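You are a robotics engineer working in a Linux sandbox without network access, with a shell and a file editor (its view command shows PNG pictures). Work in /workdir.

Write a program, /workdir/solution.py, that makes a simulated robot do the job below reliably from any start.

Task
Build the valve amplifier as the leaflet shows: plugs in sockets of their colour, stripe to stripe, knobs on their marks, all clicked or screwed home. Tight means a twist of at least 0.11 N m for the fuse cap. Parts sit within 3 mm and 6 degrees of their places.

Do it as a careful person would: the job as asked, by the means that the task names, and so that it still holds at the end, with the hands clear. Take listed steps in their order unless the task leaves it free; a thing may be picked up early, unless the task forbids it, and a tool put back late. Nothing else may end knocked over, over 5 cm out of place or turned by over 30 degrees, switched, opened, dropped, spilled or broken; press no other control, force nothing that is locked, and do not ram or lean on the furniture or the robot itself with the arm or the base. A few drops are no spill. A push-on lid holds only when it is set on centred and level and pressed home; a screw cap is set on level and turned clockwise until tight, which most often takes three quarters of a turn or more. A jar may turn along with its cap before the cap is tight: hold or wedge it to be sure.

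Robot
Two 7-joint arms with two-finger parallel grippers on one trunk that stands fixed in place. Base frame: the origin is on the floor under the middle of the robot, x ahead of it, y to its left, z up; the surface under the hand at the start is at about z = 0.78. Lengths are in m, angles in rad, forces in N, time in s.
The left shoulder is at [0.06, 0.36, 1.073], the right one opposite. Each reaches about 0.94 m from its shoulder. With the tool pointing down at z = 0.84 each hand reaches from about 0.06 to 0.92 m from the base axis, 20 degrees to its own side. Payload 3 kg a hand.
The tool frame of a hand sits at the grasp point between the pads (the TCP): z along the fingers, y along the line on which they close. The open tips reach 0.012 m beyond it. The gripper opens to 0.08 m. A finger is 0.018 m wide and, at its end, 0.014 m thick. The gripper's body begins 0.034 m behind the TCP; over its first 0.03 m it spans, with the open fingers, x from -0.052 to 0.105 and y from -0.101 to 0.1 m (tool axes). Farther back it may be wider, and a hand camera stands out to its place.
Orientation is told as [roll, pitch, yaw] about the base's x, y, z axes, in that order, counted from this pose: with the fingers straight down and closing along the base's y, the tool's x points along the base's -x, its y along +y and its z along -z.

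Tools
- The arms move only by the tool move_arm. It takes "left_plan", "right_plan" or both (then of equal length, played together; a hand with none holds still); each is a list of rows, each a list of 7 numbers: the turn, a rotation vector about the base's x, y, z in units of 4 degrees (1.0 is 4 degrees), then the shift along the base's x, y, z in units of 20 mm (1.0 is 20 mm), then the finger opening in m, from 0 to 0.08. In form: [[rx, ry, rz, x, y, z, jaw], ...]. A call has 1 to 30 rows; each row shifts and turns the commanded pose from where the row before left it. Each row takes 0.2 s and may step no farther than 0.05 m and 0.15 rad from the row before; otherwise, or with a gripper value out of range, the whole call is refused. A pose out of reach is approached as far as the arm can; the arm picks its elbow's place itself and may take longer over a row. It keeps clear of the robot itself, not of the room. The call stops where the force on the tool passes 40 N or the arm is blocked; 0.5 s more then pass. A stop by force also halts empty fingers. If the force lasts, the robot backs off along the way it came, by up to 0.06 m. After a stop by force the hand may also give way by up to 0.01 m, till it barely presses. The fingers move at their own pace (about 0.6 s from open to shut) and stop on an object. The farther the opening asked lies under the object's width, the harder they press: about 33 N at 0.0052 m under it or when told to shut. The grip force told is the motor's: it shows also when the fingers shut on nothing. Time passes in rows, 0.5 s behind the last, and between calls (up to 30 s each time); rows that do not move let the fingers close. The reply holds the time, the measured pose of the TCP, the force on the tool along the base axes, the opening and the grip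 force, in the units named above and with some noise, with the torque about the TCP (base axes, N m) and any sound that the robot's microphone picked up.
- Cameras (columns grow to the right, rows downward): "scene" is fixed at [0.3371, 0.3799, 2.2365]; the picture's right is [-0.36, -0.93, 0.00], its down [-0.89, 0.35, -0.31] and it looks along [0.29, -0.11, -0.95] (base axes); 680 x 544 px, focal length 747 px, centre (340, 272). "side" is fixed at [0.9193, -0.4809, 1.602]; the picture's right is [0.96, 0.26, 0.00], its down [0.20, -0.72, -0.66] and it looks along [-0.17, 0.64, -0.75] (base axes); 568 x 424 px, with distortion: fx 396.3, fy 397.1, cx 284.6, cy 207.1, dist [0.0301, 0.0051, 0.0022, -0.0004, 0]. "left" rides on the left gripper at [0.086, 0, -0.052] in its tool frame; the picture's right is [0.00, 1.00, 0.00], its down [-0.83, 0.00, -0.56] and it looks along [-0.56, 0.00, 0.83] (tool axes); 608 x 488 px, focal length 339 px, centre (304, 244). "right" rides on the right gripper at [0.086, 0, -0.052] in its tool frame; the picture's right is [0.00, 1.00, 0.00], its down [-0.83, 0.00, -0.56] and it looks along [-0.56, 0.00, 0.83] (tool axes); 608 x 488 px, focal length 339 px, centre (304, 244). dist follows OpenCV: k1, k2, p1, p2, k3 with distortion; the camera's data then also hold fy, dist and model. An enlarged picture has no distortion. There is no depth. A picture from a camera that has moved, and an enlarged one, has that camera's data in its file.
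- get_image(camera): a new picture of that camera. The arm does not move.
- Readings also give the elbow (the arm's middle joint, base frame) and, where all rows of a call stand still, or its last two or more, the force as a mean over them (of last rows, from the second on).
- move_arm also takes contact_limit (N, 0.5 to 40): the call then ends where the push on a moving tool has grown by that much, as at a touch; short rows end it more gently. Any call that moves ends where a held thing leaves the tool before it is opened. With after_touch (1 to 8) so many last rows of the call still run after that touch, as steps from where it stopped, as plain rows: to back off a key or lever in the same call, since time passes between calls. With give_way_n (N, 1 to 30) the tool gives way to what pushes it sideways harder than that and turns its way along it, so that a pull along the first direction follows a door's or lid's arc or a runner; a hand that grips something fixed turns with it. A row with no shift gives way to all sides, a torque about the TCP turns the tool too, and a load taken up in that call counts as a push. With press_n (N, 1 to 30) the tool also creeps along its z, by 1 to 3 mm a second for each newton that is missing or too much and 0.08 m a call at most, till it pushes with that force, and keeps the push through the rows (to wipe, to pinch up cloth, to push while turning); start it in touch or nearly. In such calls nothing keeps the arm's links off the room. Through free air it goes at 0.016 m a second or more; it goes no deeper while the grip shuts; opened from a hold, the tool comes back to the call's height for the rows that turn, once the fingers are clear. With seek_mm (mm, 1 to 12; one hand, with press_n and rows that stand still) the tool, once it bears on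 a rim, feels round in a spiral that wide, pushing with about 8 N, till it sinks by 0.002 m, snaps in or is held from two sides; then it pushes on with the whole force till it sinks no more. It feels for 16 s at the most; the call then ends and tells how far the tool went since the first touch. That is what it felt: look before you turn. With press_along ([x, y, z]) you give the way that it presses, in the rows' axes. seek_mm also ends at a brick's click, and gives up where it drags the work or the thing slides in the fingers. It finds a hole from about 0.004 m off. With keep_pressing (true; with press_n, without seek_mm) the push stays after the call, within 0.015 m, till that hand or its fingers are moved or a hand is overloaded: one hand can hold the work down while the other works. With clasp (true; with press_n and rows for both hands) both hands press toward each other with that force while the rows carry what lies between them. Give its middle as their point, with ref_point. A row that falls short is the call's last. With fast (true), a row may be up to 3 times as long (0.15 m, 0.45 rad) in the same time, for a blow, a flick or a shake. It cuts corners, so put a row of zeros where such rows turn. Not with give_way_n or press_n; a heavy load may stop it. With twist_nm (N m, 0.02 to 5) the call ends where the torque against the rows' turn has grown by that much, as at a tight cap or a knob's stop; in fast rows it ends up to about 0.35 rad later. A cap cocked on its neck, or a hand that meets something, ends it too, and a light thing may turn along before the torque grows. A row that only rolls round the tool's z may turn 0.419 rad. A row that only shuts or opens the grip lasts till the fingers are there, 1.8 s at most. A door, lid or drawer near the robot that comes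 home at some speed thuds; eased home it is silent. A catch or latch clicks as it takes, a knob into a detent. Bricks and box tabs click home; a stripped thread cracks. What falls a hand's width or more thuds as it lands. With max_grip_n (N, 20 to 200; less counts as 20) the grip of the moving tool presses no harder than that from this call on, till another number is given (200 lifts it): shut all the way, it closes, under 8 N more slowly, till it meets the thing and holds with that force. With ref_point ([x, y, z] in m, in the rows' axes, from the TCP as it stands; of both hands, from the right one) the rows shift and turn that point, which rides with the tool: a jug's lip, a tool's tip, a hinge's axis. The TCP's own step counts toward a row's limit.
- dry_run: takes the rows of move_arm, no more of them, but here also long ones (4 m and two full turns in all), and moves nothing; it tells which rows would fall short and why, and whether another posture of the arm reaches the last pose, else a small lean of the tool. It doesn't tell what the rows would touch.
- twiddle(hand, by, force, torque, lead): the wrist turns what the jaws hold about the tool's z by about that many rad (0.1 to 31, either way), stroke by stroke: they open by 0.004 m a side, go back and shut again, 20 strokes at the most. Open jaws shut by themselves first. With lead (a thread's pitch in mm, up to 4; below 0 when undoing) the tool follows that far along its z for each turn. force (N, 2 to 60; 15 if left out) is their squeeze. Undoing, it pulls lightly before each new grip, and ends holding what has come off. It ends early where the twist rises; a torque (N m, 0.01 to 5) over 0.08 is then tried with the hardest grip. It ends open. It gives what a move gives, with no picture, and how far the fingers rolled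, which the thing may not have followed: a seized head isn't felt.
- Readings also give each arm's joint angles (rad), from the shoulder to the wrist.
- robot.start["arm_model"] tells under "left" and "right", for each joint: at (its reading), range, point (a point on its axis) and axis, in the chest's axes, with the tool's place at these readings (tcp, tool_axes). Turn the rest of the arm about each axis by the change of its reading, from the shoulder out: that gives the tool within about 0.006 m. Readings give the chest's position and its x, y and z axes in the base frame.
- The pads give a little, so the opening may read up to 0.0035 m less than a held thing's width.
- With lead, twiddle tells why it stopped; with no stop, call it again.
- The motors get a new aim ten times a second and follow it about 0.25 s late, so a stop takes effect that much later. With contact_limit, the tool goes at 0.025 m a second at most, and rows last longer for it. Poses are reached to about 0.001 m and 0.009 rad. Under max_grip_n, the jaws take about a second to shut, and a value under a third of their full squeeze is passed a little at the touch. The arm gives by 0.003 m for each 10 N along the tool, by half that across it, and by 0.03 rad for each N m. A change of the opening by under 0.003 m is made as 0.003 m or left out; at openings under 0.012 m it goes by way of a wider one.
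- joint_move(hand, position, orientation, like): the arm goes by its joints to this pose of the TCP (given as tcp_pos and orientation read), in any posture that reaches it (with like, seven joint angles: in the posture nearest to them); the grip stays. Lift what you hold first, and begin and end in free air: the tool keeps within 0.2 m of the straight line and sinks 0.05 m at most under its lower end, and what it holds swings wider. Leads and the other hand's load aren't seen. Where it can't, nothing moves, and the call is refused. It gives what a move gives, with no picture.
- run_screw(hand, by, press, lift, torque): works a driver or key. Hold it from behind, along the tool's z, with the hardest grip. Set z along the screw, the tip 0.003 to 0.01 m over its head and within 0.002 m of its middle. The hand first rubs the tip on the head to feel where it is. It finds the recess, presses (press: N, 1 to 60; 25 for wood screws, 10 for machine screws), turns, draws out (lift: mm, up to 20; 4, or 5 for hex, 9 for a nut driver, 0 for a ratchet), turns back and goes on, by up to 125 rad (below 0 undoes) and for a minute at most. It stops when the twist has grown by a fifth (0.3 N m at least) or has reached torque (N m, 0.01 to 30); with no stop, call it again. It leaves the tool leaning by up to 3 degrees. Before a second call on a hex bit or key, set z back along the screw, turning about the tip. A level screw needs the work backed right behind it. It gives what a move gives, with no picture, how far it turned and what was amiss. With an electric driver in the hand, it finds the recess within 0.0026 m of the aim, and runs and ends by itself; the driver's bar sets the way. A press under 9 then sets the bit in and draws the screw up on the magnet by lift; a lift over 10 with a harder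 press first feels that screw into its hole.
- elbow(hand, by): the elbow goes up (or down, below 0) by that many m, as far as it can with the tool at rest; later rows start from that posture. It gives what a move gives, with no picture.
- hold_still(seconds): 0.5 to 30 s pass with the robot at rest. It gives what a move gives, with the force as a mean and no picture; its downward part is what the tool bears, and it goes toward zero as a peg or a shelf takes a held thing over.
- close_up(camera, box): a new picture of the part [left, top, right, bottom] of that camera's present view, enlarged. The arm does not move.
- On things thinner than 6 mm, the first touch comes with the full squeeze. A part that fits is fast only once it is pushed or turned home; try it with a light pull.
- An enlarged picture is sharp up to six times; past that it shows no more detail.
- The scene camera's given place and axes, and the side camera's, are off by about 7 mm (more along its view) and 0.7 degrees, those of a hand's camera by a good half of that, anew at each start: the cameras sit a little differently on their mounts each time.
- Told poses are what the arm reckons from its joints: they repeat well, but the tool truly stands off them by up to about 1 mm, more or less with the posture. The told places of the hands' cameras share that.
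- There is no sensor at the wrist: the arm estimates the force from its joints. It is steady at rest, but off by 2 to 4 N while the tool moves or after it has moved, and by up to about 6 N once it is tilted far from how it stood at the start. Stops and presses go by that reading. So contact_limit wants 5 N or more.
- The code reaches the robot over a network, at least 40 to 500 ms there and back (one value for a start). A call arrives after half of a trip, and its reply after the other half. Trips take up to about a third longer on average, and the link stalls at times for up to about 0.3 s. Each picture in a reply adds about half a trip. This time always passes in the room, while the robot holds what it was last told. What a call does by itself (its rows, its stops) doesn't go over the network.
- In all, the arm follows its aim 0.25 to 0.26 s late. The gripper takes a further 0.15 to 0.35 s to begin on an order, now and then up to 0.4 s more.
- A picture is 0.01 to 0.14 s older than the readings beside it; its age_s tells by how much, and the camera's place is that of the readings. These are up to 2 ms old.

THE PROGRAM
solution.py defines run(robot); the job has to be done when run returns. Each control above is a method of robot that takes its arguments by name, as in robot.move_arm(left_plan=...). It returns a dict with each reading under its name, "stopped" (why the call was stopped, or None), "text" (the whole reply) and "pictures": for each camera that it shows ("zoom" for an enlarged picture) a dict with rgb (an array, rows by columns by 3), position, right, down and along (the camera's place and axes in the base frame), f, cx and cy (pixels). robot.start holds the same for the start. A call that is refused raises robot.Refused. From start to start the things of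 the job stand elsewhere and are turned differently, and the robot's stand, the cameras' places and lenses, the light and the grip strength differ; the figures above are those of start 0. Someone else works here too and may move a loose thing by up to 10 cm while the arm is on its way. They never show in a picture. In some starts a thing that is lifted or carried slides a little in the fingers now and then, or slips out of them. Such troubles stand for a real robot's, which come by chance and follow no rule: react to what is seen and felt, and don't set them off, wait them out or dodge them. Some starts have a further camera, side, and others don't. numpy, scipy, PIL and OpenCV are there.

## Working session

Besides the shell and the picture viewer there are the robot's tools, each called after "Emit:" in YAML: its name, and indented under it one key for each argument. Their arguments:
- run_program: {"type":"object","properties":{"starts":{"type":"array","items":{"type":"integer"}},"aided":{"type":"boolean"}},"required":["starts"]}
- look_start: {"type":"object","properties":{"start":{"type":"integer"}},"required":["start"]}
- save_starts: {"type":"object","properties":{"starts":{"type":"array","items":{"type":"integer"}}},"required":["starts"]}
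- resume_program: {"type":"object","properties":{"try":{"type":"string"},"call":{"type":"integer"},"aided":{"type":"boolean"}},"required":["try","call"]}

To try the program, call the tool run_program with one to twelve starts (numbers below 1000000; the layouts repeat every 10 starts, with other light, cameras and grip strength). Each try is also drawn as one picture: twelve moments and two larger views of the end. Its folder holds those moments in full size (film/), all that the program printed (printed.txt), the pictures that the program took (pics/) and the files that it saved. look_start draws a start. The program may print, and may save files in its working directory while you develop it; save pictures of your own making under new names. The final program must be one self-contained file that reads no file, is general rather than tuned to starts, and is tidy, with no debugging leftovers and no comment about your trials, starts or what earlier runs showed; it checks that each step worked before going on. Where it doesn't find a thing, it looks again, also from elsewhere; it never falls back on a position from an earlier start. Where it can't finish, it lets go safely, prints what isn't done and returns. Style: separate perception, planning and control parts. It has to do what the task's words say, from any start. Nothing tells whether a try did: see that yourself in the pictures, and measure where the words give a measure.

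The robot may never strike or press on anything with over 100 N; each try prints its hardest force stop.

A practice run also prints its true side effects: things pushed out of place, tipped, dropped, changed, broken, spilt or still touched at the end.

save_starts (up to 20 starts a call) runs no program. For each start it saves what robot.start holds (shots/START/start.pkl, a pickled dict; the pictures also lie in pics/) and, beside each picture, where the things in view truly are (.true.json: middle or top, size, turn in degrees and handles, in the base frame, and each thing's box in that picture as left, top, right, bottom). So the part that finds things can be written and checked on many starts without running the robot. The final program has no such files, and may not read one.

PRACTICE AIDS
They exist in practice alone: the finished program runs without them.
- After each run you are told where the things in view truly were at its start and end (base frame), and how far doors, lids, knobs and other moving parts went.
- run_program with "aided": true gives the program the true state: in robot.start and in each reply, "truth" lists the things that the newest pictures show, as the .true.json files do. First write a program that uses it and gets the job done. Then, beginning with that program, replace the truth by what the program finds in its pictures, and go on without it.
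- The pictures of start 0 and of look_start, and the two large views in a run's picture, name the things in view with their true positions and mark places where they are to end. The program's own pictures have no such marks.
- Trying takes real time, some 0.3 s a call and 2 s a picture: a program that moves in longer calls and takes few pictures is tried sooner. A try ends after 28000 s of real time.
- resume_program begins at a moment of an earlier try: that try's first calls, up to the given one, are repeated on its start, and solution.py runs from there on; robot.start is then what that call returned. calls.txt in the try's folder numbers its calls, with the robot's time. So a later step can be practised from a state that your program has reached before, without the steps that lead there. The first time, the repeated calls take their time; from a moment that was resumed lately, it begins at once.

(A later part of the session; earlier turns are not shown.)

Emit:
run_program:
  starts: [0,1,6]
  aided: true

```text
start 0: the program ran to its end; ended at 210 s after 95 calls; force stops 0; side effects: none; picture: runs/014_start0/film.png
truly, at the start (base frame, m): transformer cover middle [0.924, -0.095, 0.814], turned 167.0 degrees; transformer cover middle [0.764, -0.13, 0.814], turned -18.0 degrees; transformer cover middle [0.893, 0.197, 0.814], turned -174.0 degrees; valve shield middle [0.768, -0.056, 0.816], turned 98.0 degrees; valve shield middle [0.579, 0.119, 0.816], turned -125.0 degrees; power valve middle [0.562, 0.277, 0.803], turned 46.0 degrees; power valve middle [0.561, 0.332, 0.803], turned -156.0 degrees; power valve middle [0.65, 0.591, 0.803], turned -21.0 degrees; power valve middle [0.808, 0.582, 0.803], turned 170.0 degrees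; rectifier valve middle [0.788, 0.465, 0.809], turned 169.0 degrees; driver valve middle [0.716, 0.567, 0.803], turned 174.0 degrees; driver valve middle [0.555, 0.591, 0.803], turned 108.0 degrees; capacitor can middle [0.655, 0.402, 0.804], turned -139.0 degrees; capacitor can middle [0.537, 0.44, 0.803], turned 73.0 degrees; control knob middle [0.658, -0.016, 0.797], turned 75.0 degrees; control knob middle [0.657, -0.112, 0.797], turned -130.0 degrees
truly, at the end (base frame, m): transformer cover middle [0.924, -0.095, 0.814], turned 167.0 degrees; transformer cover middle [0.764, -0.13, 0.814], turned -18.0 degrees; transformer cover middle [0.893, 0.197, 0.814], turned -174.0 degrees; valve shield middle [0.768, -0.056, 0.816], turned 98.0 degrees; valve shield middle [0.579, 0.119, 0.816], turned -125.0 degrees; power valve middle [0.562, 0.277, 0.803], turned 46.0 degrees; power valve middle [0.561, 0.332, 0.803], turned -156.0 degrees; power valve middle [0.65, 0.591, 0.803], turned -21.0 degrees; power valve middle [0.808, 0.582, 0.803], turned 170.0 degrees; rectifier valve middle [0.788, 0.465, 0.809], turned 169.0 degrees; driver valve middle [0.716, 0.567, 0.803], turned 174.0 degrees; driver valve middle [0.555, 0.591, 0.803], turned 108.0 degrees; capacitor can middle [0.655, 0.402, 0.804], turned -139.0 degrees; capacitor can middle [0.537, 0.44, 0.803], turned 73.0 degrees; control knob middle [0.658, -0.016, 0.797], turned 75.0 degrees; control knob middle [0.657, -0.112, 0.797], turned -130.0 degrees
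Setback: the right arm did not arrive (out of reach).
ure() for _ in self.visits(arm, space, survey_tour(arm.reach, space, bench.chassis, slant))]
                                     ~~~~~~~~~~~^^^^^^^^^^^^^^^^^^^^^^^^^^^^^^^^^^^^^^^^^^^^^^^^^^^^^^^^^^^^^^^^^
  File "solution.py", line 1766, in visits
    arm.travel(space, tool)
    ~~~~~~~~~~^^^^^^^^^^^^^
  File "solution.py", line 1668, in travel
    raise Setback(f"the {self.hand} arm did not arrive ({stopped or 'out of reach'})")
<run_path>.Setback: the right arm did not arrive (out of reach)

start 1: the program ran to its end; ended at 201 s after 89 calls; force stops 0; side effects: none; picture: runs/014_start1/film.png
truly, at the start (base frame, m): transformer cover middle [0.832, -0.11, 0.814], turned -83.0 degrees; transformer cover middle [0.819, -0.263, 0.814], turned -1.0 degrees; transformer cover middle [0.857, 0.382, 0.814], turned 19.0 degrees; valve shield middle [0.732, -0.11, 0.816], turned -90.0 degrees; valve shield middle [0.549, -0.23, 0.816], turned -167.0 degrees; power valve middle [0.591, 0.179, 0.803], turned -20.0 degrees; power valve middle [0.709, 0.69, 0.795], turned 81.0 degrees; power valve middle [0.842, 0.645, 0.795], turned -152.0 degrees; power valve middle [0.582, 0.298, 0.803], turned -19.0 degrees; rectifier valve middle [0.752, 0.385, 0.842], turned -72.0 degrees; driver valve middle [0.814, 0.494, 0.803], turned 26.0 degrees; driver valve middle [0.572, 0.472, 0.803], turned -78.0 degrees; capacitor can middle [0.728, 0.354, 0.804], turned -110.0 degrees; capacitor can middle [0.531, 0.532, 0.803], turned 129.0 degrees; control knob middle [0.661, -0.114, 0.797], turned 54.0 degrees; control knob middle [0.771, -0.065, 0.797], turned -5.0 degrees
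truly, at the end (base frame, m): transformer cover middle [0.832, -0.11, 0.814], turned -83.0 degrees; transformer cover middle [0.82, -0.263, 0.814], turned -1.0 degrees; transformer cover middle [0.857, 0.382, 0.814], turned 19.0 degrees; valve shield middle [0.732, -0.11, 0.816], turned -90.0 degrees; valve shield middle [0.549, -0.23, 0.816], turned -167.0 degrees; power valve middle [0.591, 0.179, 0.803], turned -20.0 degrees; power valve middle [0.709, 0.69, 0.795], turned 81.0 degrees; power valve middle [0.842, 0.645, 0.795], turned -152.0 degrees; power valve middle [0.582, 0.298, 0.803], turned -19.0 degrees; rectifier valve middle [0.752, 0.385, 0.842], turned -72.0 degrees; driver valve middle [0.814, 0.494, 0.803], turned 26.0 degrees; driver valve middle [0.572, 0.472, 0.803], turned -78.0 degrees; capacitor can middle [0.728, 0.354, 0.804], turned -110.0 degrees; capacitor can middle [0.531, 0.532, 0.803], turned 129.0 degrees; control knob middle [0.661, -0.114, 0.797], turned 54.0 degrees; control knob middle [0.771, -0.065, 0.797], turned -5.0 degrees
Setback: the right arm did not arrive (out of reach).
ure() for _ in self.visits(arm, space, survey_tour(arm.reach, space, bench.chassis, slant))]
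                                     ~~~~~~~~~~~^^^^^^^^^^^^^^^^^^^^^^^^^^^^^^^^^^^^^^^^^^^^^^^^^^^^^^^^^^^^^^^^^
  File "solution.py", line 1766, in visits
    arm.travel(space, tool)
    ~~~~~~~~~~^^^^^^^^^^^^^
  File "solution.py", line 1668, in travel
    raise Setback(f"the {self.hand} arm did not arrive ({stopped or 'out of reach'})")
<run_path>.Setback: the right arm did not arrive (out of reach)

start 6: the program ran to its end; ended at 806 s after 370 calls; force stops 0; side effects: none; picture: runs/014_start6/film.png
truly, at the start (base frame, m): transformer cover middle [0.807, -0.159, 0.814], turned -24.0 degrees; transformer cover middle [0.592, -0.229, 0.814], turned -8.0 degrees; transformer cover middle [0.833, 0.352, 0.814], turned 122.0 degrees; valve shield middle [0.728, -0.191, 0.816], turned 96.0 degrees; valve shield middle [0.819, -0.27, 0.816], turned 151.0 degrees; power valve middle [0.525, 0.635, 0.795], turned -62.0 degrees; power valve middle [0.58, 0.081, 0.803], turned -23.0 degrees; power valve middle [0.795, 0.525, 0.803], turned -62.0 degrees; power valve middle [0.822, 0.467, 0.803], turned 106.0 degrees; rectifier valve middle [0.682, 0.295, 0.807], turned 87.0 degrees; driver valve middle [0.545, 0.383, 0.803], turned 137.0 degrees; driver valve middle [0.684, 0.51, 0.803], turned 49.0 degrees; capacitor can middle [0.635, 0.392, 0.804], turned 174.0 degrees; capacitor can middle [0.551, 0.315, 0.803], turned -103.0 degrees; control knob middle [0.657, -0.15, 0.797], turned -60.0 degrees; control knob middle [0.657, -0.212, 0.797], turned -130.0 degrees
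truly, at the end (base frame, m): transformer cover middle [0.805, -0.042, 0.86], turned -90.0 degrees; transformer cover middle [0.805, 0.091, 0.86], turned 90.0 degrees; transformer cover middle [0.805, 0.223, 0.86], turned 90.0 degrees; valve shield middle [0.728, -0.191, 0.816], turned 96.0 degrees; valve shield middle [0.819, -0.27, 0.816], turned 151.0 degrees; power valve middle [0.525, 0.635, 0.795], turned -62.0 degrees; power valve middle [0.58, 0.081, 0.803], turned -23.0 degrees; power valve middle [0.795, 0.525, 0.803], turned -62.0 degrees; power valve middle [0.822, 0.467, 0.803], turned 106.0 degrees; rectifier valve middle [0.682, 0.295, 0.807], turned 87.0 degrees; driver valve middle [0.545, 0.383, 0.803], turned 137.0 degrees; driver valve middle [0.684, 0.51, 0.803], turned 49.0 degrees; capacitor can middle [0.604, 0.336, 0.831], turned 89.0 degrees; capacitor can middle [0.806, 0.154, 0.876], turned -90.0 degrees; control knob middle [0.657, -0.15, 0.797], turned -60.0 degrees; control knob middle [0.657, -0.212, 0.797], turned -130.0 degrees
Setback: the transformer cover is no longer where it was.
Setback: the transformer cover is no longer where it was.
Setback: the left arm did not arrive (out of reach).
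ure() for _ in self.visits(arm, space, survey_tour(arm.reach, space, bench.chassis, slant))]
                                     ~~~~~~~~~~~^^^^^^^^^^^^^^^^^^^^^^^^^^^^^^^^^^^^^^^^^^^^^^^^^^^^^^^^^^^^^^^^^
  File "solution.py", line 1766, in visits
    arm.travel(space, tool)
    ~~~~~~~~~~^^^^^^^^^^^^^
  File "solution.py", line 1668, in travel
    raise Setback(f"the {self.hand} arm did not arrive ({stopped or 'out of reach'})")
<run_path>.Setback: the right arm did not arrive (out of reach)
```

```bash
cd /workdir && cut -c1-200 runs/014_start6/log.txt | grep -v '^ *File\|^    ' | tail -75; tail -3 runs/014_start0/calls.txt | cut -c1-600; ls -la runs/014_start6 | head -20
```

```text
 386   470 c217   held #20 s0.62/0.62 d [0.6 0.1 0.6] [-0.1 -0.2  0.1]  ERR [ 1.   0.8 -1.6] lean 0/0 yaw 0.1 prior ERR [ 0.5  0.7 -2.2] lean 0/0 yaw -0.1
 395   477 c221    ! move_arm stopped in row 16 (left hand): the force on the tool changed by as much as was asked; the commanded pose now lies on the row's line, as far along as t
 395   477 c221   lower True [ 1.1 -0.1 -1.4] [ 0.1 -0.   0.1] [1.7 0.6 1.9] 0.054
 399   481 c225   confirm #21 True d1.0 transformer cover [0.807 0.091 0.928] s0.62 
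 399   481 c225 plan 0s transformer cover [ 0.808 -0.158  0.811] right -> 1 tilt 11/10 cost 0.8 grip [ 8. -0. 43.]
 410   495 c231 examine #22 2 OK from s0.62 transformer cover [ 0.809 -0.158  0.812] s0.67 ERR [ 1.9  1.3 -1.8] lean 0/0 yaw -0.1
 410   495 c231 plan 0s transformer cover [ 0.809 -0.158  0.812] right -> 1 tilt 10/10 cost 0.7 grip [ 1. -0. 43.]
 414   500 c233   confirm #23 True d0.8 transformer cover [ 0.809 -0.157  0.812] s0.67 ERR [ 1.6  2.  -1.8] lean 0/0 yaw -0.2
 416   504 c235   lower False [-0.3 -0.5  0. ] [ 0.  -0.1 -0.1] [-0.3 -0.9 -0.9] 0.076
 418   506 c236   taken 0.054 0.058 35.8
 422   510 c238   held #24 s0.64/0.63 d [0.9 0.2 0.9] [ 0.5 -0.6 -0. ]  ERR [ 0.9  0.9 -0.7] lean 1/0 yaw 0.4 prior ERR [ 0.3  0.9 -1.6] lean 0/0 yaw 0.4
 430   517 c242    ! move_arm stopped in row 16 (right hand): the force on the tool changed by as much as was asked; the commanded pose now lies on the row's line, as far along as 
 430   517 c242   lower True [ 0.   0.3 -0.7] [-0.  -0.2 -0.1] [ 0.1 -1.8  0. ] 0.054
 434   521 c246   confirm #25 True d0.5 transformer cover [ 0.807 -0.041  0.929] s0.63 
 435   521 c246 plan 2s capacitor can [0.552 0.316 0.804] right -> ring tilt 43/50 cost 3.5 grip [ 6. -2. 71.]
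 443   535 c251 examine #26 2 OK from s0.55 stand ring [0.602 0.336 0.794] s0.75 
 448   542 c255 examine #27 2 OK from s0.55 capacitor can [0.552 0.315 0.803] s0.70 ERR [0.7 0.4 0.2] lean 91/90
 449   542 c255 plan 1s capacitor can [0.634 0.393 0.803] left -> ring tilt 40/50 cost 3.6 grip [ 8. -0. 73.]
 459   560 c261 examine #28 2 OK from s0.58 stand ring [0.602 0.476 0.794] s0.71 
 466   570 c265 examine #29 2 OK from s0.55 capacitor can [0.635 0.393 0.803] s0.70 ERR [-0.2  1.3 -1.4] lean 90/90
 467   570 c265 plan 1s capacitor can [0.552 0.315 0.803] right -> ring tilt 45/50 cost 3.7 grip [ 6. -2. 71.]
 474   584 c269   confirm #30 True d0.8 capacitor can [0.551 0.316 0.803] s0.72 ERR [0.1 0.8 0. ] lean 91/90
 476   588 c271   lower False [0.1 0.  0. ] [-0.2 -0.3  0.1] [ 0.9 -0.9  0.4] 0.0429
 477   590 c272   taken 0.0296 0.031 36.2
 483   596 c274   held #31 s0.70/0.70 d [2.8 0.4 0.5] [ 0.2 -1.5 -0. ]  ERR [ 0.3  1.2 -0.1] lean 1/1 yaw -78.9 prior ERR [-1.7  0.8 -0.6] lean 0/1 yaw -78.9
 487   600 c277    ! move_arm stopped in row 6 (right hand): the force on the tool changed by as much as was asked; the commanded pose now lies on the row's line, as far along as t
 487   600 c277   lower True [-0.4  0.1  0.1] [-0.1 -0.3  0.2] [-0.4 -1.4 -0.3] 0.0296
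 498   618 c285 examine #32 2 OK from s0.49 driver valve [0.545 0.385 0.802] s0.59 ERR [ 0.2  2.4 -0.6] lean 91/92
 498   618 c285 plan 0s capacitor can [0.602 0.336 0.831] left -> 1 tilt 10/10 cost 0.2 grip [-0.  0. 63.]
 505   630 c290 examine #33 2 OK from s0.00 capacitor can [0.599 0.336 0.83 ] s0.63 M ERR [-1.3  1.  -1.1] lean 0/0 yaw -0.8
 505   630 c290 plan 0s capacitor can [0.599 0.336 0.83 ] left -> 1 tilt 10/10 cost 0.2 grip [-0.  1. 63.]
 508   635 c292   confirm #34 True d0.7 capacitor can [0.599 0.336 0.83 ] s0.65 ERR [-0.8  0.5 -0.9] lean 0/0 yaw -0.8
 509   636 c294   lower False [-0.4  0.1  0.3] [ 0.2 -0.   0.1] [0.2 0.9 1.7] 0.049
 510   638 c295   taken 0.0306 0.031 35.8
 514   641 c297   held #35 s0.57/0.59 d [0.2 0.3 0.4] [-0.  -0.3 -0. ]  ERR [-0.   0.8  0. ] lean 0/1 yaw -0.8 prior ERR [-0.1  0.5 -0.4] lean 0/1 yaw -0.8
 521   648 c301    ! move_arm stopped in row 7 (left hand): the force on the tool changed by as much as was asked; the commanded pose now lies on the row's line, as far along as th
 521   648 c301   lower True [-0.4 -0.3  1.4] [-0.   0.3  0.1] [1.5 1.1 0.1] 0.0306
 526   652 c306    ! move_arm heard: snap 
 526   652 c306   push True h0.2 [ 0.4  0.8 17.9]
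 531   656 c310   confirm #36 True d0.3 capacitor can [0.806 0.155 0.876] s0.55 ERR [ 0.2  1.4 -0.2] lean 0/0 yaw 0.1
 537   666 c314 examine #37 2 OK from s0.70 capacitor can [0.635 0.394 0.803] s0.68 ERR [-0.3  1.7 -1.5] lean 90/90
 544   676 c318 examine #38 2 OK from s0.54 rectifier valve [0.683 0.296 0.807] s0.55 ERR [ 0.5  0.6 -0.4] lean 84/85
 545   676 c318 plan 1s capacitor can [0.635 0.394 0.803] left -> ring tilt 30/60 cost 4.4 grip [11. -0. 72.]
 552   689 c322 examine #39 2 OK from s0.55 stand ring [0.752 0.406 0.794] s0.68 
 553   689 c322 plan 1s capacitor can [0.635 0.394 0.803] left -> ring tilt 30/60 cost 4.4 grip [11. -0. 72.]
 560   701 c326 examine #40 2 OK from s0.54 stand ring [0.752 0.476 0.794] s0.72 
 560   701 c326 plan 1s capacitor can [0.635 0.394 0.803] left -> ring tilt 30/60 cost 4.4 grip [11. -0. 72.]
 567   713 c331 examine #41 2 OK from s0.54 stand ring [0.677 0.406 0.794] s0.70 
 568   713 c331 plan 1s capacitor can [0.635 0.394 0.803] left -> ring tilt 30/60 cost 3.8 grip [ 9. -0. 71.]
 575   725 c335 examine #42 2 OK from s0.52 stand ring [0.752 0.336 0.794] s0.70 
 576   725 c335 plan 1s capacitor can [0.635 0.394 0.803] left -> ring tilt 30/60 cost 3.8 grip [ 9. -0. 71.]
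 581   735 c338   confirm #43 True d0.4 capacitor can [0.635 0.393 0.802] s0.70 ERR [-0.3  1.3 -1.8] lean 90/90
 583   738 c340   lower False [ 0.1 -1.3  0.6] [-0.2  0.2 -0.2] [1.4 2.6 0.9] 0.0359
 584   739 c341   taken 0.0296 0.031 35.9
 590   746 c343   held #44 s0.69/0.68 d [ 0.1 -2.   0.4] [-0.8  0.  -0. ]  ERR [ 0.1 -0.4 -0.8] lean 1/1 yaw -76.5 prior ERR [-0.1  1.2 -1.2] lean 0/1 yaw -76.5
 593   750 c346    ! move_arm stopped in row 5 (left hand): the force on the tool changed by as much as was asked; the commanded pose now lies on the row's line, as far along as th
 593   750 c346   lower True [ 0.  -1.5  3.4] [-0.   0.1  0.4] [ 0.5  4.5 -1.3] 0.0293
 596   753 c349 plan 0s capacitor can [0.602 0.334 0.834] left -> 0 tilt 20/20 cost 0.4 grip [-1.  0. 63.]
 601   762 c353 examine #45 2 OK from s0.00 capacitor can [0.601 0.337 0.83 ] s0.61 M ERR [-0.7  1.5 -1. ] lean 0/0 yaw 0.3
 602   762 c353 plan 0s capacitor can [0.601 0.337 0.83 ] left -> 0 tilt 20/20 cost 0.4 grip [-1.  0. 63.]
 606   770 c355   confirm #46 True d1.5 capacitor can [0.603 0.337 0.83 ] s0.60 ERR [ 0.7  1.  -0.8] lean 0/0 yaw 0.3
 607   771 c357   lower False [-1.1 -0.3  0.2] [-0.   0.3  0.2] [-0.3  0.9  2.9] 0.049
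 608   773 c358   taken 0.0306 0.031 36.3
 623   790 c363    ! move_arm stopped in row 6 (left hand): the force on the tool changed by as much as was asked; the commanded pose now lies on the row's line, as far along as th
 623   790 c363   lower True [-0.  -0.2 -0.3] [-0.2 -0.3  0. ] [-1.3  0.3  2.6] 0.0306
 625   794 c366 >>> Setback: the left arm did not arrive (out of reach).
 632   806 c370 Traceback (most recent call last):
<run_path>.Setback: the left arm did not arrive (out of reach)

During handling of the above exception, another exception occurred:

Traceback (most recent call last):
<run_path>.Setback: the right arm did not arrive (out of reach)

 632   806 c370 end
93 204.4 s move_arm
94 208.7 s move_arm
95 209.5 s move_arm
total 22048
drwxr-xr-x  4 agent agent     4096 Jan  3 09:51 .
drwxr-xr-x 28 agent agent     4096 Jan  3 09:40 ..
-rw-r--r--  1 agent agent     7674 Jan  1  1970 calls.txt
drwxr-xr-x  2 agent agent     4096 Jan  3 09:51 film
-rw-r--r--  1 agent agent  1634467 Jan  1  1970 film.png
-rw-r--r--  1 agent agent    12956 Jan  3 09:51 log.txt
drwxr-xr-x  2 agent agent    12288 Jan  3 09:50 pics
-rw-r--r--  1 agent agent      670 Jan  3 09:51 printed.txt
-rw-r--r--  1 agent agent 20774375 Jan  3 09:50 rec.pkl
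-rw-r--r--  1 agent agent   103423 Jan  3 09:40 solution.py
```

```bash
cd /workdir && cut -c1-220 runs/014_start6/log.txt | head -42;  cut -c1-220 runs/014_start0/log.txt | head -12; cut -c1-220 runs/014_start1/log.txt | head -9; ls runs/014_start6/pics | head -5; du -sh runs/014_start6/pics; df -h /workdir | tail -1
```

```text
  30    34 c17 calib left [ 0.5  1.4  4.8 -1.5  3.7 -0.3] [0.7345 0.0912 0.8337] 0.0013 [1.07 1.05 0.88]
  63    72 c35 calib right [ 1.7 -4.3  1.5 -2.9  5.1  0.8] [0.7345 0.0912 0.8337] 0.0013 [1.09 1.04 0.87]
 130   131 c68 search #1 16 59 22s
 143   154 c72 examine #2 2 OK from s0.44 power valve [0.795 0.526 0.803] s0.54 ERR [-0.3  1.5 -0.4] lean 92/91
 155   174 c80 examine #3 3 OK from s0.42 power valve [0.524 0.635 0.795] s0.46 ERR [-0.7  0.   0.1] lean 91/92
 163   187 c85 examine #4 2 OK from s0.38 transformer cover [ 0.593 -0.228  0.811] s0.65 ERR [ 1.5  1.  -2.6] lean 0/0 yaw -0.3
 163   187 c85 surveyed: missing [] rings 9
 164   187 c85 plan 1s transformer cover [0.834 0.353 0.813] left -> 2 tilt 1/0 cost 0.3 grip [ 0.  0. 43.]
 173   202 c91 examine #5 2 OK from s0.59 transformer cover [0.834 0.353 0.811] s0.76 ERR [ 0.6  0.8 -2.6] lean 0/0 yaw 0.3
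 173   202 c91 plan 0s transformer cover [0.834 0.353 0.811] left -> 2 tilt 0/0 cost 0.3 grip [ 0.  0. 43.]
 175   205 c93   confirm #6 False d2.4 transformer cover [0.832 0.351 0.811] s0.13 ERR [-1.4 -0.6 -2.6] lean 0/0 yaw 0.2
 175   205 c93 >>> Setback: the transformer cover is no longer where it was.
 222   261 c127 search #7 16 79 10s
 235   280 c131 examine #8 2 OK from s0.44 power valve [0.524 0.635 0.795] s0.51 ERR [-1.   0.3  0.3] lean 92/92
 242   291 c135 examine #9 2 OK from s0.44 driver valve [0.684 0.511 0.802] s0.59 ERR [ 0.   0.9 -1. ] lean 93/92
 242   291 c135 surveyed: missing [] rings 9
 243   291 c135 plan 0s transformer cover [0.834 0.353 0.812] left -> 2 tilt 1/0 cost 0.3 grip [ 0.  0. 43.]
 251   302 c139 examine #10 2 OK from s0.64 transformer cover [0.834 0.353 0.812] s0.74 ERR [ 1.1  0.9 -2. ] lean 0/0 yaw 0.2
 251   302 c139 plan 0s transformer cover [0.834 0.353 0.812] left -> 2 tilt 0/0 cost 0.3 grip [ 0.  0. 43.]
 253   305 c141   confirm #11 False d1.4 transformer cover [0.833 0.353 0.812] s0.16 ERR [-0.3  0.7 -1.8] lean 0/0 yaw 0.3
 253   305 c141 >>> Setback: the transformer cover is no longer where it was.
 314   376 c177 search #12 16 78 11s
 330   407 c185 examine #13 3 OK from s0.37 power valve [0.524 0.635 0.795] s0.47 ERR [-1.1 -0.   0.3] lean 91/92
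 330   407 c185 surveyed: missing [] rings 9
 331   407 c185 plan 0s transformer cover [0.835 0.354 0.812] left -> 2 tilt 4/5 cost 0.4 grip [ 0.  0. 43.]
 339   418 c190 examine #14 2 OK from s0.64 transformer cover [0.834 0.353 0.811] s0.73 ERR [ 0.6  0.9 -2.5] lean 0/0 yaw 0.3
 339   418 c190 plan 0s transformer cover [0.834 0.353 0.811] left -> 2 tilt 0/0 cost 0.3 grip [ 0.  0. 43.]
 345   426 c193   confirm #15 True d0.4 transformer cover [0.834 0.353 0.812] s0.79 ERR [ 0.7  1.4 -2.3] lean 0/0 yaw 0.2
 347   430 c195   lower False [-0.1  0.6 -0.2] [ 0.1 -0.1 -0.1] [1.  2.  2.1] 0.076
 349   432 c196   taken 0.054 0.058 35.9
 353   434 c198   held #16 s0.58/0.59 d [-0.2  0.   1.1] [0.  0.2 0.1]  ERR [ 0.9  1.2 -1.9] lean 0/0 yaw 0.3 prior ERR [ 1.   1.2 -3. ] lean 0/0 yaw 0.2
 362   442 c202    ! move_arm stopped in row 16 (left hand): the force on the tool changed by as much as was asked; the commanded pose now lies on the row's line, as far along as t
 362   442 c202   lower True [ 0.9  0.4 -1.6] [ 0.  -0.1 -0.1] [0.9 1.  1.4] 0.054
 366   445 c206   confirm #17 True d0.7 transformer cover [0.807 0.223 0.928] s0.59 
 366   445 c206 plan 0s transformer cover [ 0.593 -0.227  0.81 ] left -> 0 tilt 9/10 cost 0.6 grip [ 1. -0. 43.]
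 373   455 c210 examine #18 2 OK from s0.59 transformer cover [ 0.594 -0.229  0.812] s0.65 ERR [ 1.6  0.5 -2.4] lean 0/0 yaw -0.4
 373   455 c210 plan 0s transformer cover [ 0.594 -0.229  0.812] left -> 0 tilt 5/5 cost 0.6 grip [ 7. -0. 43.]
 377   460 c212   confirm #19 True d1.2 transformer cover [ 0.593 -0.229  0.812] s0.58 ERR [ 0.6 -0.2 -2.3] lean 0/0 yaw -0.4
 379   464 c214   lower False [-0.8 -0.2 -0.4] [-0.1  0.   0.2] [0.2 1.2 2.6] 0.076
 381   466 c215   taken 0.054 0.058 35.7
 386   470 c217   held #20 s0.62/0.62 d [0.6 0.1 0.6] [-0.1 -0.2  0.1]  ERR [ 1.   0.8 -1.6] lean 0/0 yaw 0.1 prior ERR [ 0.5  0.7 -2.2] lean 0/0 yaw -0.1
 395   477 c221    ! move_arm stopped in row 16 (left hand): the force on the tool changed by as much as was asked; the commanded pose now lies on the row's line, as far along as t
  30    38 c18 calib left [ 4.3  4.8 -0.  -3.1  0.8  4.7] [0.7336 0.1896 0.8338] -0.0001 [1.07 1.04 0.88]
  59    74 c36 calib right [ 5.1  0.5 -0.9  1.1  2.3 -0.7] [0.7336 0.1896 0.8338] -0.0001 [1.08 1.04 0.88]
 126   135 c70 search #1 16 59 21s
 139   160 c74 examine #2 2 OK from s0.44 transformer cover [0.893 0.196 0.811] s0.62 ERR [ 0.4 -0.6 -2.6] lean 0/0 yaw 0.1
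 139   160 c74 surveyed: missing [] rings 9
 142   160 c74 plan 2s transformer cover [ 0.764 -0.131  0.812] right -> 1 tilt 31/30 cost 1.1 grip [ 2. -0. 43.]
 151   176 c79 examine #3 2 OK from s0.62 transformer cover [ 0.763 -0.13   0.811] s0.47 ERR [-0.9 -0.  -3.1] lean 0/0 yaw 0.3
 153   176 c79 plan 1s transformer cover [ 0.763 -0.13   0.811] right -> 1 tilt 30/30 cost 1.1 grip [ 2. -0. 43.]
 157   184 c82   confirm #4 True d0.6 transformer cover [ 0.764 -0.13   0.811] s0.70 ERR [-0.4  0.4 -2.7] lean 0/0 yaw 0.4
 159   188 c84   lower False [-0.4  0.4  0.2] [ 0.2 -0.1  0.2] [1.3 0.2 2.6] 0.076
 160   190 c85   taken 0.054 0.058 33.0
 172   200 c90    ! move_arm stopped in row 6 (right hand): the force on the tool changed by as much as was asked; the commanded pose now lies on the row's line, as far along as t
  30    36 c17 calib left [ 4.1  1.5 -4.3 -4.   3.5  3.9] [0.7334 0.1395 0.8336] -0.0004 [1.02 1.04 0.94]
  60    75 c35 calib right [ 2.  -0.2 -3.6 -1.6 -2.2 -3.9] [0.7334 0.1395 0.8336] -0.0004 [1.04 1.04 0.91]
 131   136 c69 search #1 16 67 23s
 131   136 c69 surveyed: missing [] rings 9
 133   136 c69 plan 2s transformer cover [ 0.819 -0.263  0.812] right -> 1 tilt 20/20 cost 0.7 grip [ 1.  0. 43.]
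 150   169 c74 examine #2 2 OK from s0.68 transformer cover [ 0.819 -0.263  0.811] s0.82 ERR [ 0.2 -0.4 -3.1] lean 0/0 yaw -0.2
 151   169 c74 plan 1s transformer cover [ 0.819 -0.263  0.811] right -> 1 tilt 20/20 cost 0.7 grip [ 1. -0. 43.]
 154   174 c76   confirm #3 True d0.6 transformer cover [ 0.819 -0.263  0.811] s0.67 ERR [-0.2  0.1 -2.7] lean 0/0 yaw -0.3
 156   178 c78   lower False [-1.1  0.3 -1.9] [-0.3  0.1  0.1] [-0.3 -0.2  1.3] 0.076
000_left.json
000_left.png
000_right.json
000_right.png
000_scene.json
62M	runs/014_start6/pics
/dev/vda        252G  2.2G   79G   3% /
```

View /workdir/runs/014_start6/film.png

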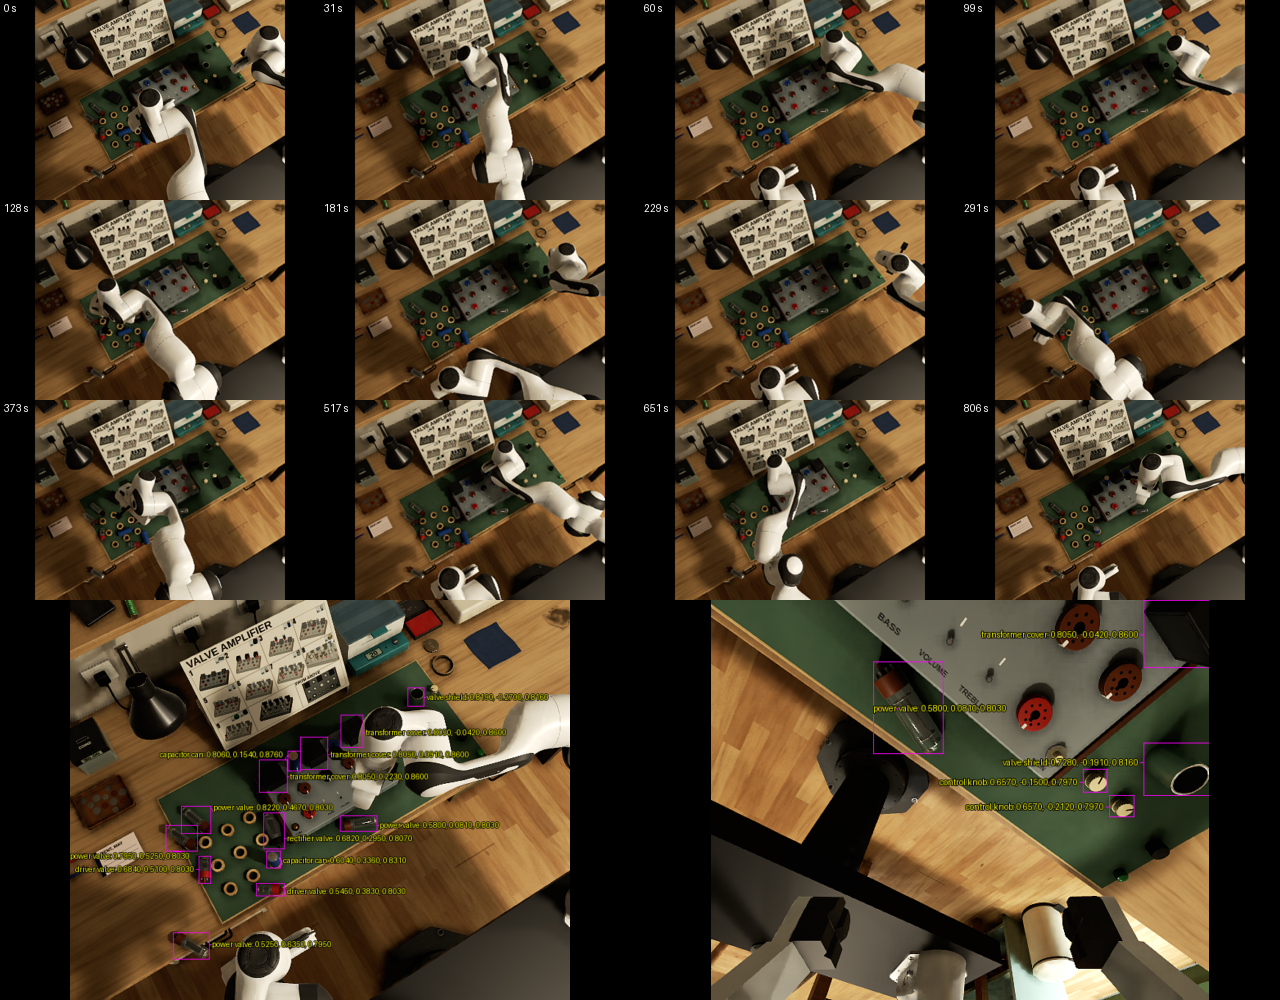

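```bash
cd /workdir && ls -la . src dev runs && wc -l src/*.py && cat dev/build.sh && cat dev/log.py
```

```text
.:
total 140
drwxr-xr-x  8 agent agent   4096 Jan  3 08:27 .
drwxr-xr-x 22 root  root    4096 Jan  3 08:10 ..
drwxr-xr-x  2 agent agent   4096 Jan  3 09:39 dev
drwxr-xr-x  2 agent agent   4096 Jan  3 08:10 pics
drwxr-xr-x 28 agent agent   4096 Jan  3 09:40 runs
drwxr-xr-x 22 agent agent   4096 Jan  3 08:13 shots
-rw-r--r--  1 agent agent 103423 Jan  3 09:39 solution.py
drwxr-xr-x  2 agent agent   4096 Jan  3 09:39 src
drwxr-xr-x  3 agent agent   4096 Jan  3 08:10 start0

dev:
total 1756
drwxr-xr-x 2 agent agent    4096 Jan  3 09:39 .
drwxr-xr-x 8 agent agent    4096 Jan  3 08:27 ..
-rw-r--r-- 1 agent agent    2301 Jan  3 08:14 base.py
-rw-r--r-- 1 agent agent   67488 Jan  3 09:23 benches.pkl
-rwxr-xr-x 1 agent agent     189 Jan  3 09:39 build.sh
-rw-r--r-- 1 agent agent    2462 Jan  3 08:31 c1.py
-rw-r--r-- 1 agent agent    3388 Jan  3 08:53 col.py
-rw-r--r-- 1 agent agent 1552267 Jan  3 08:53 cols.pkl
-rw-r--r-- 1 agent agent     816 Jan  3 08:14 e1.py
-rw-r--r-- 1 agent agent    1170 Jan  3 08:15 e2.py
-rw-r--r-- 1 agent agent    1589 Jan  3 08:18 e3.py
-rw-r--r-- 1 agent agent     943 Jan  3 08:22 e4.py
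-rw-r--r-- 1 agent agent     782 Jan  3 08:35 e5.py
-rw-r--r-- 1 agent agent    1844 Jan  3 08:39 e6.py
-rw-r--r-- 1 agent agent    1452 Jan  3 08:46 e7.py
-rw-r--r-- 1 agent agent     349 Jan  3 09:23 ed.py
-rw-r--r-- 1 agent agent     512 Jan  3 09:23 fixb.py
-rw-r--r-- 1 agent agent    1202 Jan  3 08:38 h.py
-rw-r--r-- 1 agent agent    1193 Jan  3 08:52 lab.py
-rw-r--r-- 1 agent agent   49548 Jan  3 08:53 labels.pkl
-rw-r--r-- 1 agent agent    1652 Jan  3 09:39 lib.py
-rw-r--r-- 1 agent agent    4582 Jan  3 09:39 log.py
-rw-r--r-- 1 agent agent     742 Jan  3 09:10 mkbench.py
-rw-r--r-- 1 agent agent     606 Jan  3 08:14 mont.py
-rw-r--r-- 1 agent agent    2832 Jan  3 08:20 off.py
-rw-r--r-- 1 agent agent    1663 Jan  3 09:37 t_cov.py
-rw-r--r-- 1 agent agent    1393 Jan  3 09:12 t_plan.py
-rw-r--r-- 1 agent agent     838 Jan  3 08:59 t_s2.py
-rw-r--r-- 1 agent agent    1068 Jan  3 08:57 t_search.py
-rw-r--r-- 1 agent agent     502 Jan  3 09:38 t_x.py
-rw-r--r-- 1 agent agent    1154 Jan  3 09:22 top.py
-rw-r--r-- 1 agent agent    1287 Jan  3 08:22 x.py

runs:
total 112
drwxr-xr-x 28 agent agent 4096 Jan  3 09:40 .
drwxr-xr-x  8 agent agent 4096 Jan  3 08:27 ..
drwxr-xr-x  4 agent agent 4096 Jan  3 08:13 002_start0
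drwxr-xr-x  4 agent agent 4096 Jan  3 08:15 003_start0
drwxr-xr-x  4 agent agent 4096 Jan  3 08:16 004_start0
drwxr-xr-x  4 agent agent 4096 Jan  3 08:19 005_start0
drwxr-xr-x  4 agent agent 4096 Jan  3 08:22 006_start2
drwxr-xr-x  4 agent agent 4096 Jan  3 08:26 007_start2
drwxr-xr-x  4 agent agent 4096 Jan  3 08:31 008_start0
drwxr-xr-x  4 agent agent 4096 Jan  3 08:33 009_start1
drwxr-xr-x  4 agent agent 4096 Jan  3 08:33 009_start10
drwxr-xr-x  4 agent agent 4096 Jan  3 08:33 009_start14
drwxr-xr-x  4 agent agent 4096 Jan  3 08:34 009_start17
drwxr-xr-x  4 agent agent 4096 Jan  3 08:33 009_start2
drwxr-xr-x  4 agent agent 4096 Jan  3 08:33 009_start3
drwxr-xr-x  4 agent agent 4096 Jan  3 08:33 009_start4
drwxr-xr-x  4 agent agent 4096 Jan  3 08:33 009_start5
drwxr-xr-x  4 agent agent 4096 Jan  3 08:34 009_start6
drwxr-xr-x  4 agent agent 4096 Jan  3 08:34 009_start7
drwxr-xr-x  4 agent agent 4096 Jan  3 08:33 009_start8
drwxr-xr-x  4 agent agent 4096 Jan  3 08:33 009_start9
drwxr-xr-x  4 agent agent 4096 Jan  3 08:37 010_start9
drwxr-xr-x  4 agent agent 4096 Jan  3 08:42 011_start9
drwxr-xr-x  4 agent agent 4096 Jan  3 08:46 012_start9
drwxr-xr-x  4 agent agent 4096 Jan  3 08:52 013_start9
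drwxr-xr-x  4 agent agent 4096 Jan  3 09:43 014_start0
drwxr-xr-x  4 agent agent 4096 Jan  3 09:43 014_start1
drwxr-xr-x  4 agent agent 4096 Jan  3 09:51 014_start6

src:
total 124
drwxr-xr-x 2 agent agent  4096 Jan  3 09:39 .
drwxr-xr-x 8 agent agent  4096 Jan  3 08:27 ..
-rw-r--r-- 1 agent agent  3737 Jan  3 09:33 00_head.py
-rw-r--r-- 1 agent agent 11347 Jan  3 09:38 10_kit.py
-rw-r--r-- 1 agent agent  7562 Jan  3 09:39 20_view.py
-rw-r--r-- 1 agent agent  5640 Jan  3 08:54 22_chassis.py
-rw-r--r-- 1 agent agent 11692 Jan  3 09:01 24_fit.py
-rw-r--r-- 1 agent agent  7326 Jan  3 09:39 26_search.py
-rw-r--r-- 1 agent agent  2617 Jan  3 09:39 28_measure.py
-rw-r--r-- 1 agent agent  3696 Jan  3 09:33 30_reach.py
-rw-r--r-- 1 agent agent  7266 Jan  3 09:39 32_space.py
-rw-r--r-- 1 agent agent 13593 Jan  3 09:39 34_plan.py
-rw-r--r-- 1 agent agent  3762 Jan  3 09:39 36_sight.py
-rw-r--r-- 1 agent agent  6687 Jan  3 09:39 40_arm.py
-rw-r--r-- 1 agent agent  5301 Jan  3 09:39 42_lookout.py
-rw-r--r-- 1 agent agent  6041 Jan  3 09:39 44_fitter.py
-rw-r--r-- 1 agent agent  2574 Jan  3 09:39 46_run.py
  139 src/00_head.py
  245 src/10_kit.py
  150 src/20_view.py
  108 src/22_chassis.py
  221 src/24_fit.py
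  141 src/26_search.py
   47 src/28_measure.py
   64 src/30_reach.py
  144 src/32_space.py
  241 src/34_plan.py
   69 src/36_sight.py
  146 src/40_arm.py
  105 src/42_lookout.py
  135 src/44_fitter.py
   68 src/46_run.py
 2023 total
#!/bin/sh
cd /workdir; if [ "$1" = final ]; then cat src/*.py > solution.py; else cat src/*.py dev/log.py $1 > solution.py; fi; python -c "import ast;ast.parse(open('solution.py').read())"


# ---------------- dev logging ----------------
import pickle, time, traceback, builtins
np.set_printoptions(precision=4, suppress=True, linewidth=200)
_T0=time.time(); _LOG=open('log.txt','w'); _REC=open('rec.pkl','wb'); _S=dict(truth=None,calls=0,t=0,n=0,seen={})
def log(*a): builtins.print('%4d %5.0f c%d'%(time.time()-_T0,_S['t'],_S['calls']),*a,file=_LOG,flush=True)
def print(*a): log('>>>',*a); builtins.print(*a)
def dumpv(v): return dict(png=cv2.imencode('.jpg',v.rgb,[cv2.IMWRITE_JPEG_QUALITY,98,cv2.IMWRITE_JPEG_SAMPLING_FACTOR,cv2.IMWRITE_JPEG_SAMPLING_FACTOR_444])[1],position=v.camera.p,right=v.camera.R[:,0],down=v.camera.R[:,1],along=v.camera.R[:,2],f=v.focal,cx=v.centre[0]+.5,cy=v.centre[1]+.5,tool=None if v.tool is None else (v.tool.p,v.tool.R),opening=v.opening,white=v.white)
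def dumpp(q): return q and (q.kind.name,q.pose.p,q.pose.R,q.score,q.doubt,q.seat,q.marked)
def rec(what,views,*parts):
    b=_S.get('bench'); _S['n']+=1
    pickle.dump(dict(n=_S['n'],what=what,views=[dumpv(v) for v in views],parts=[dumpp(q) for q in parts],truth=_S['truth'],call=_S['calls'],chassis=(b.chassis.p,b.chassis.R),bench=[dumpp(q) for q in b.parts]),_REC); _REC.flush(); return '#%d'%_S['n']
def err(q):
    T=[t for t in _S['truth'] or [] if t['name']==q.kind.name and np.linalg.norm(q.middle-t['centre'])<.025]
    if not T: return ''
    t=min(T,key=lambda t:np.linalg.norm(q.middle-t['centre']))
    return 'ERR %s lean %.0f/%d%s'%(((q.middle-t['centre'])/MM).round(1),q.pose.lean/DEG,t['tilt'],' yaw %.1f'%(wrap(q.kind.symmetry*(q.pose.yaw-(t['yaw']+90)*DEG))/q.kind.symmetry/DEG) if q.kind.symmetry and q.standing else '')
def pd(q): return 'None' if not q else '%s %s s%.2f%s %s'%(q.kind.name,q.middle.round(3),q.score,' M' if q.marked else '',err(q))
class Spy:
    def __init__(s,r): s.r=r; s.start=r.start; s.Refused=r.Refused
    def __getattr__(s,n):
        def f(**k):
            o=getattr(s.r,n)(**k); _S['calls']+=1; _S['t']=o.get('time_s',_S['t'])
            if n in('get_image','close_up'): _S['truth']=o.get('truth')
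            h=[l for l in o['text'].splitlines() if l.startswith('heard')]
            if h or o['stopped'] and 'contact' not in o['stopped']: log('   !',n,*h,(o['stopped'] or '')[:150])
            return o
        return f
def wrapf(owner,name,after):
    g=globals(); f=g[name] if owner is None else getattr(owner,name)
    def w(*a,**k):
        t=time.time(); r=f(*a,**k); _S['dt']=time.time()-t; after(r,*a,**k); return r
    g.__setitem__(name,w) if owner is None else setattr(owner,name,w)
wrapf(Bench,'__init__',lambda r,s,*a:_S.update(bench=s))
wrapf(Lookout,'calibrate',lambda r,s,h:log('calib',h,(s.crew.arms[h].mount_error/MM).round(1),s.bench.chassis.p,'%.4f'%s.bench.chassis.yaw,s.crew.arms[h].white.round(2)))
wrapf(None,'find_parts',lambda r,v,*a,**k:log('search',rec('survey',v,*r),len(v),len(r),'%.0fs'%_S['dt']))
wrapf(Lookout,'survey',lambda r,s,*a,**k:log('surveyed: missing',[k.name for k in LEAFLET if s.bench.missing(k)],'rings',len(s.bench.loose(RING))))
wrapf(None,'measure',lambda r,q,v,*a,**k:_S.update(m=(v,q,r)))
def _ex(r,s,q,*a,**k):
    v,q0,f=_S.pop('m',([],q,None)); log('examine',rec('examine',v,q,f),len(v),'OK' if r else 'REJECT','from s%.2f'%q.score,pd(f))
wrapf(Lookout,'examine',_ex)
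wrapf(None,'fit_part',lambda r,*a,**k:_S.update(f=r,f0=_S.get('f')))
wrapf(None,'confirms',lambda r,v,q,sp:log('  confirm',rec('confirm',[v],q,_S['f']),r,'d%.1f'%(level_distance(q.middle,_S['f'].middle)/MM),pd(_S['f'])))
wrapf(None,'measure_held',lambda r,q,v,*a:log('  held',rec('held',[v],q,r),'s%.2f/%.2f'%(_S['f0'].score,_S['f'].score),'d',((r.pose.p-q.pose.p)/MM).round(1),(rotation_vector(r.pose.R@q.pose.R.T)/DEG).round(1),'M' if r.marked else '',err(r),'prior',err(q)))
wrapf(Planner,'next_move',lambda m,s,k:log('plan %.0fs'%_S['dt'],m and '%s %s %s -> %s tilt %d/%d cost %.1f grip %s'%(m.part.kind.name,m.part.middle.round(3),m.hand,'ring' if m.ring else 'mat' if m.seat is None else m.seat,180.5-(m.part.pose@m.grip).lean/DEG,180.5-(m.goal@m.grip).lean/DEG,m.cost,(m.grip.p/MM).round())))
wrapf(Arm,'lower',lambda r,s,g,*a,**k:log('  lower',r,((s.pose.p-g.p)/MM).round(1),(rotation_vector(s.pose.R@g.R.T)/DEG).round(1),s.force,s.width))
wrapf(Fitter,'take',lambda r,s:log('  taken',s.arm.width,s.move.width,s.arm.reading('grasp_force')))
wrapf(Fitter,'push_home',lambda r,s,f:log('  push',r,'h%.1f'%(s.height/MM),s.arm.force))
_run=run
def run(robot):
    try: _run(Spy(robot))
    except BaseException: log(traceback.format_exc()); builtins.print(traceback.format_exc()[-500:])
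    log('end')
```

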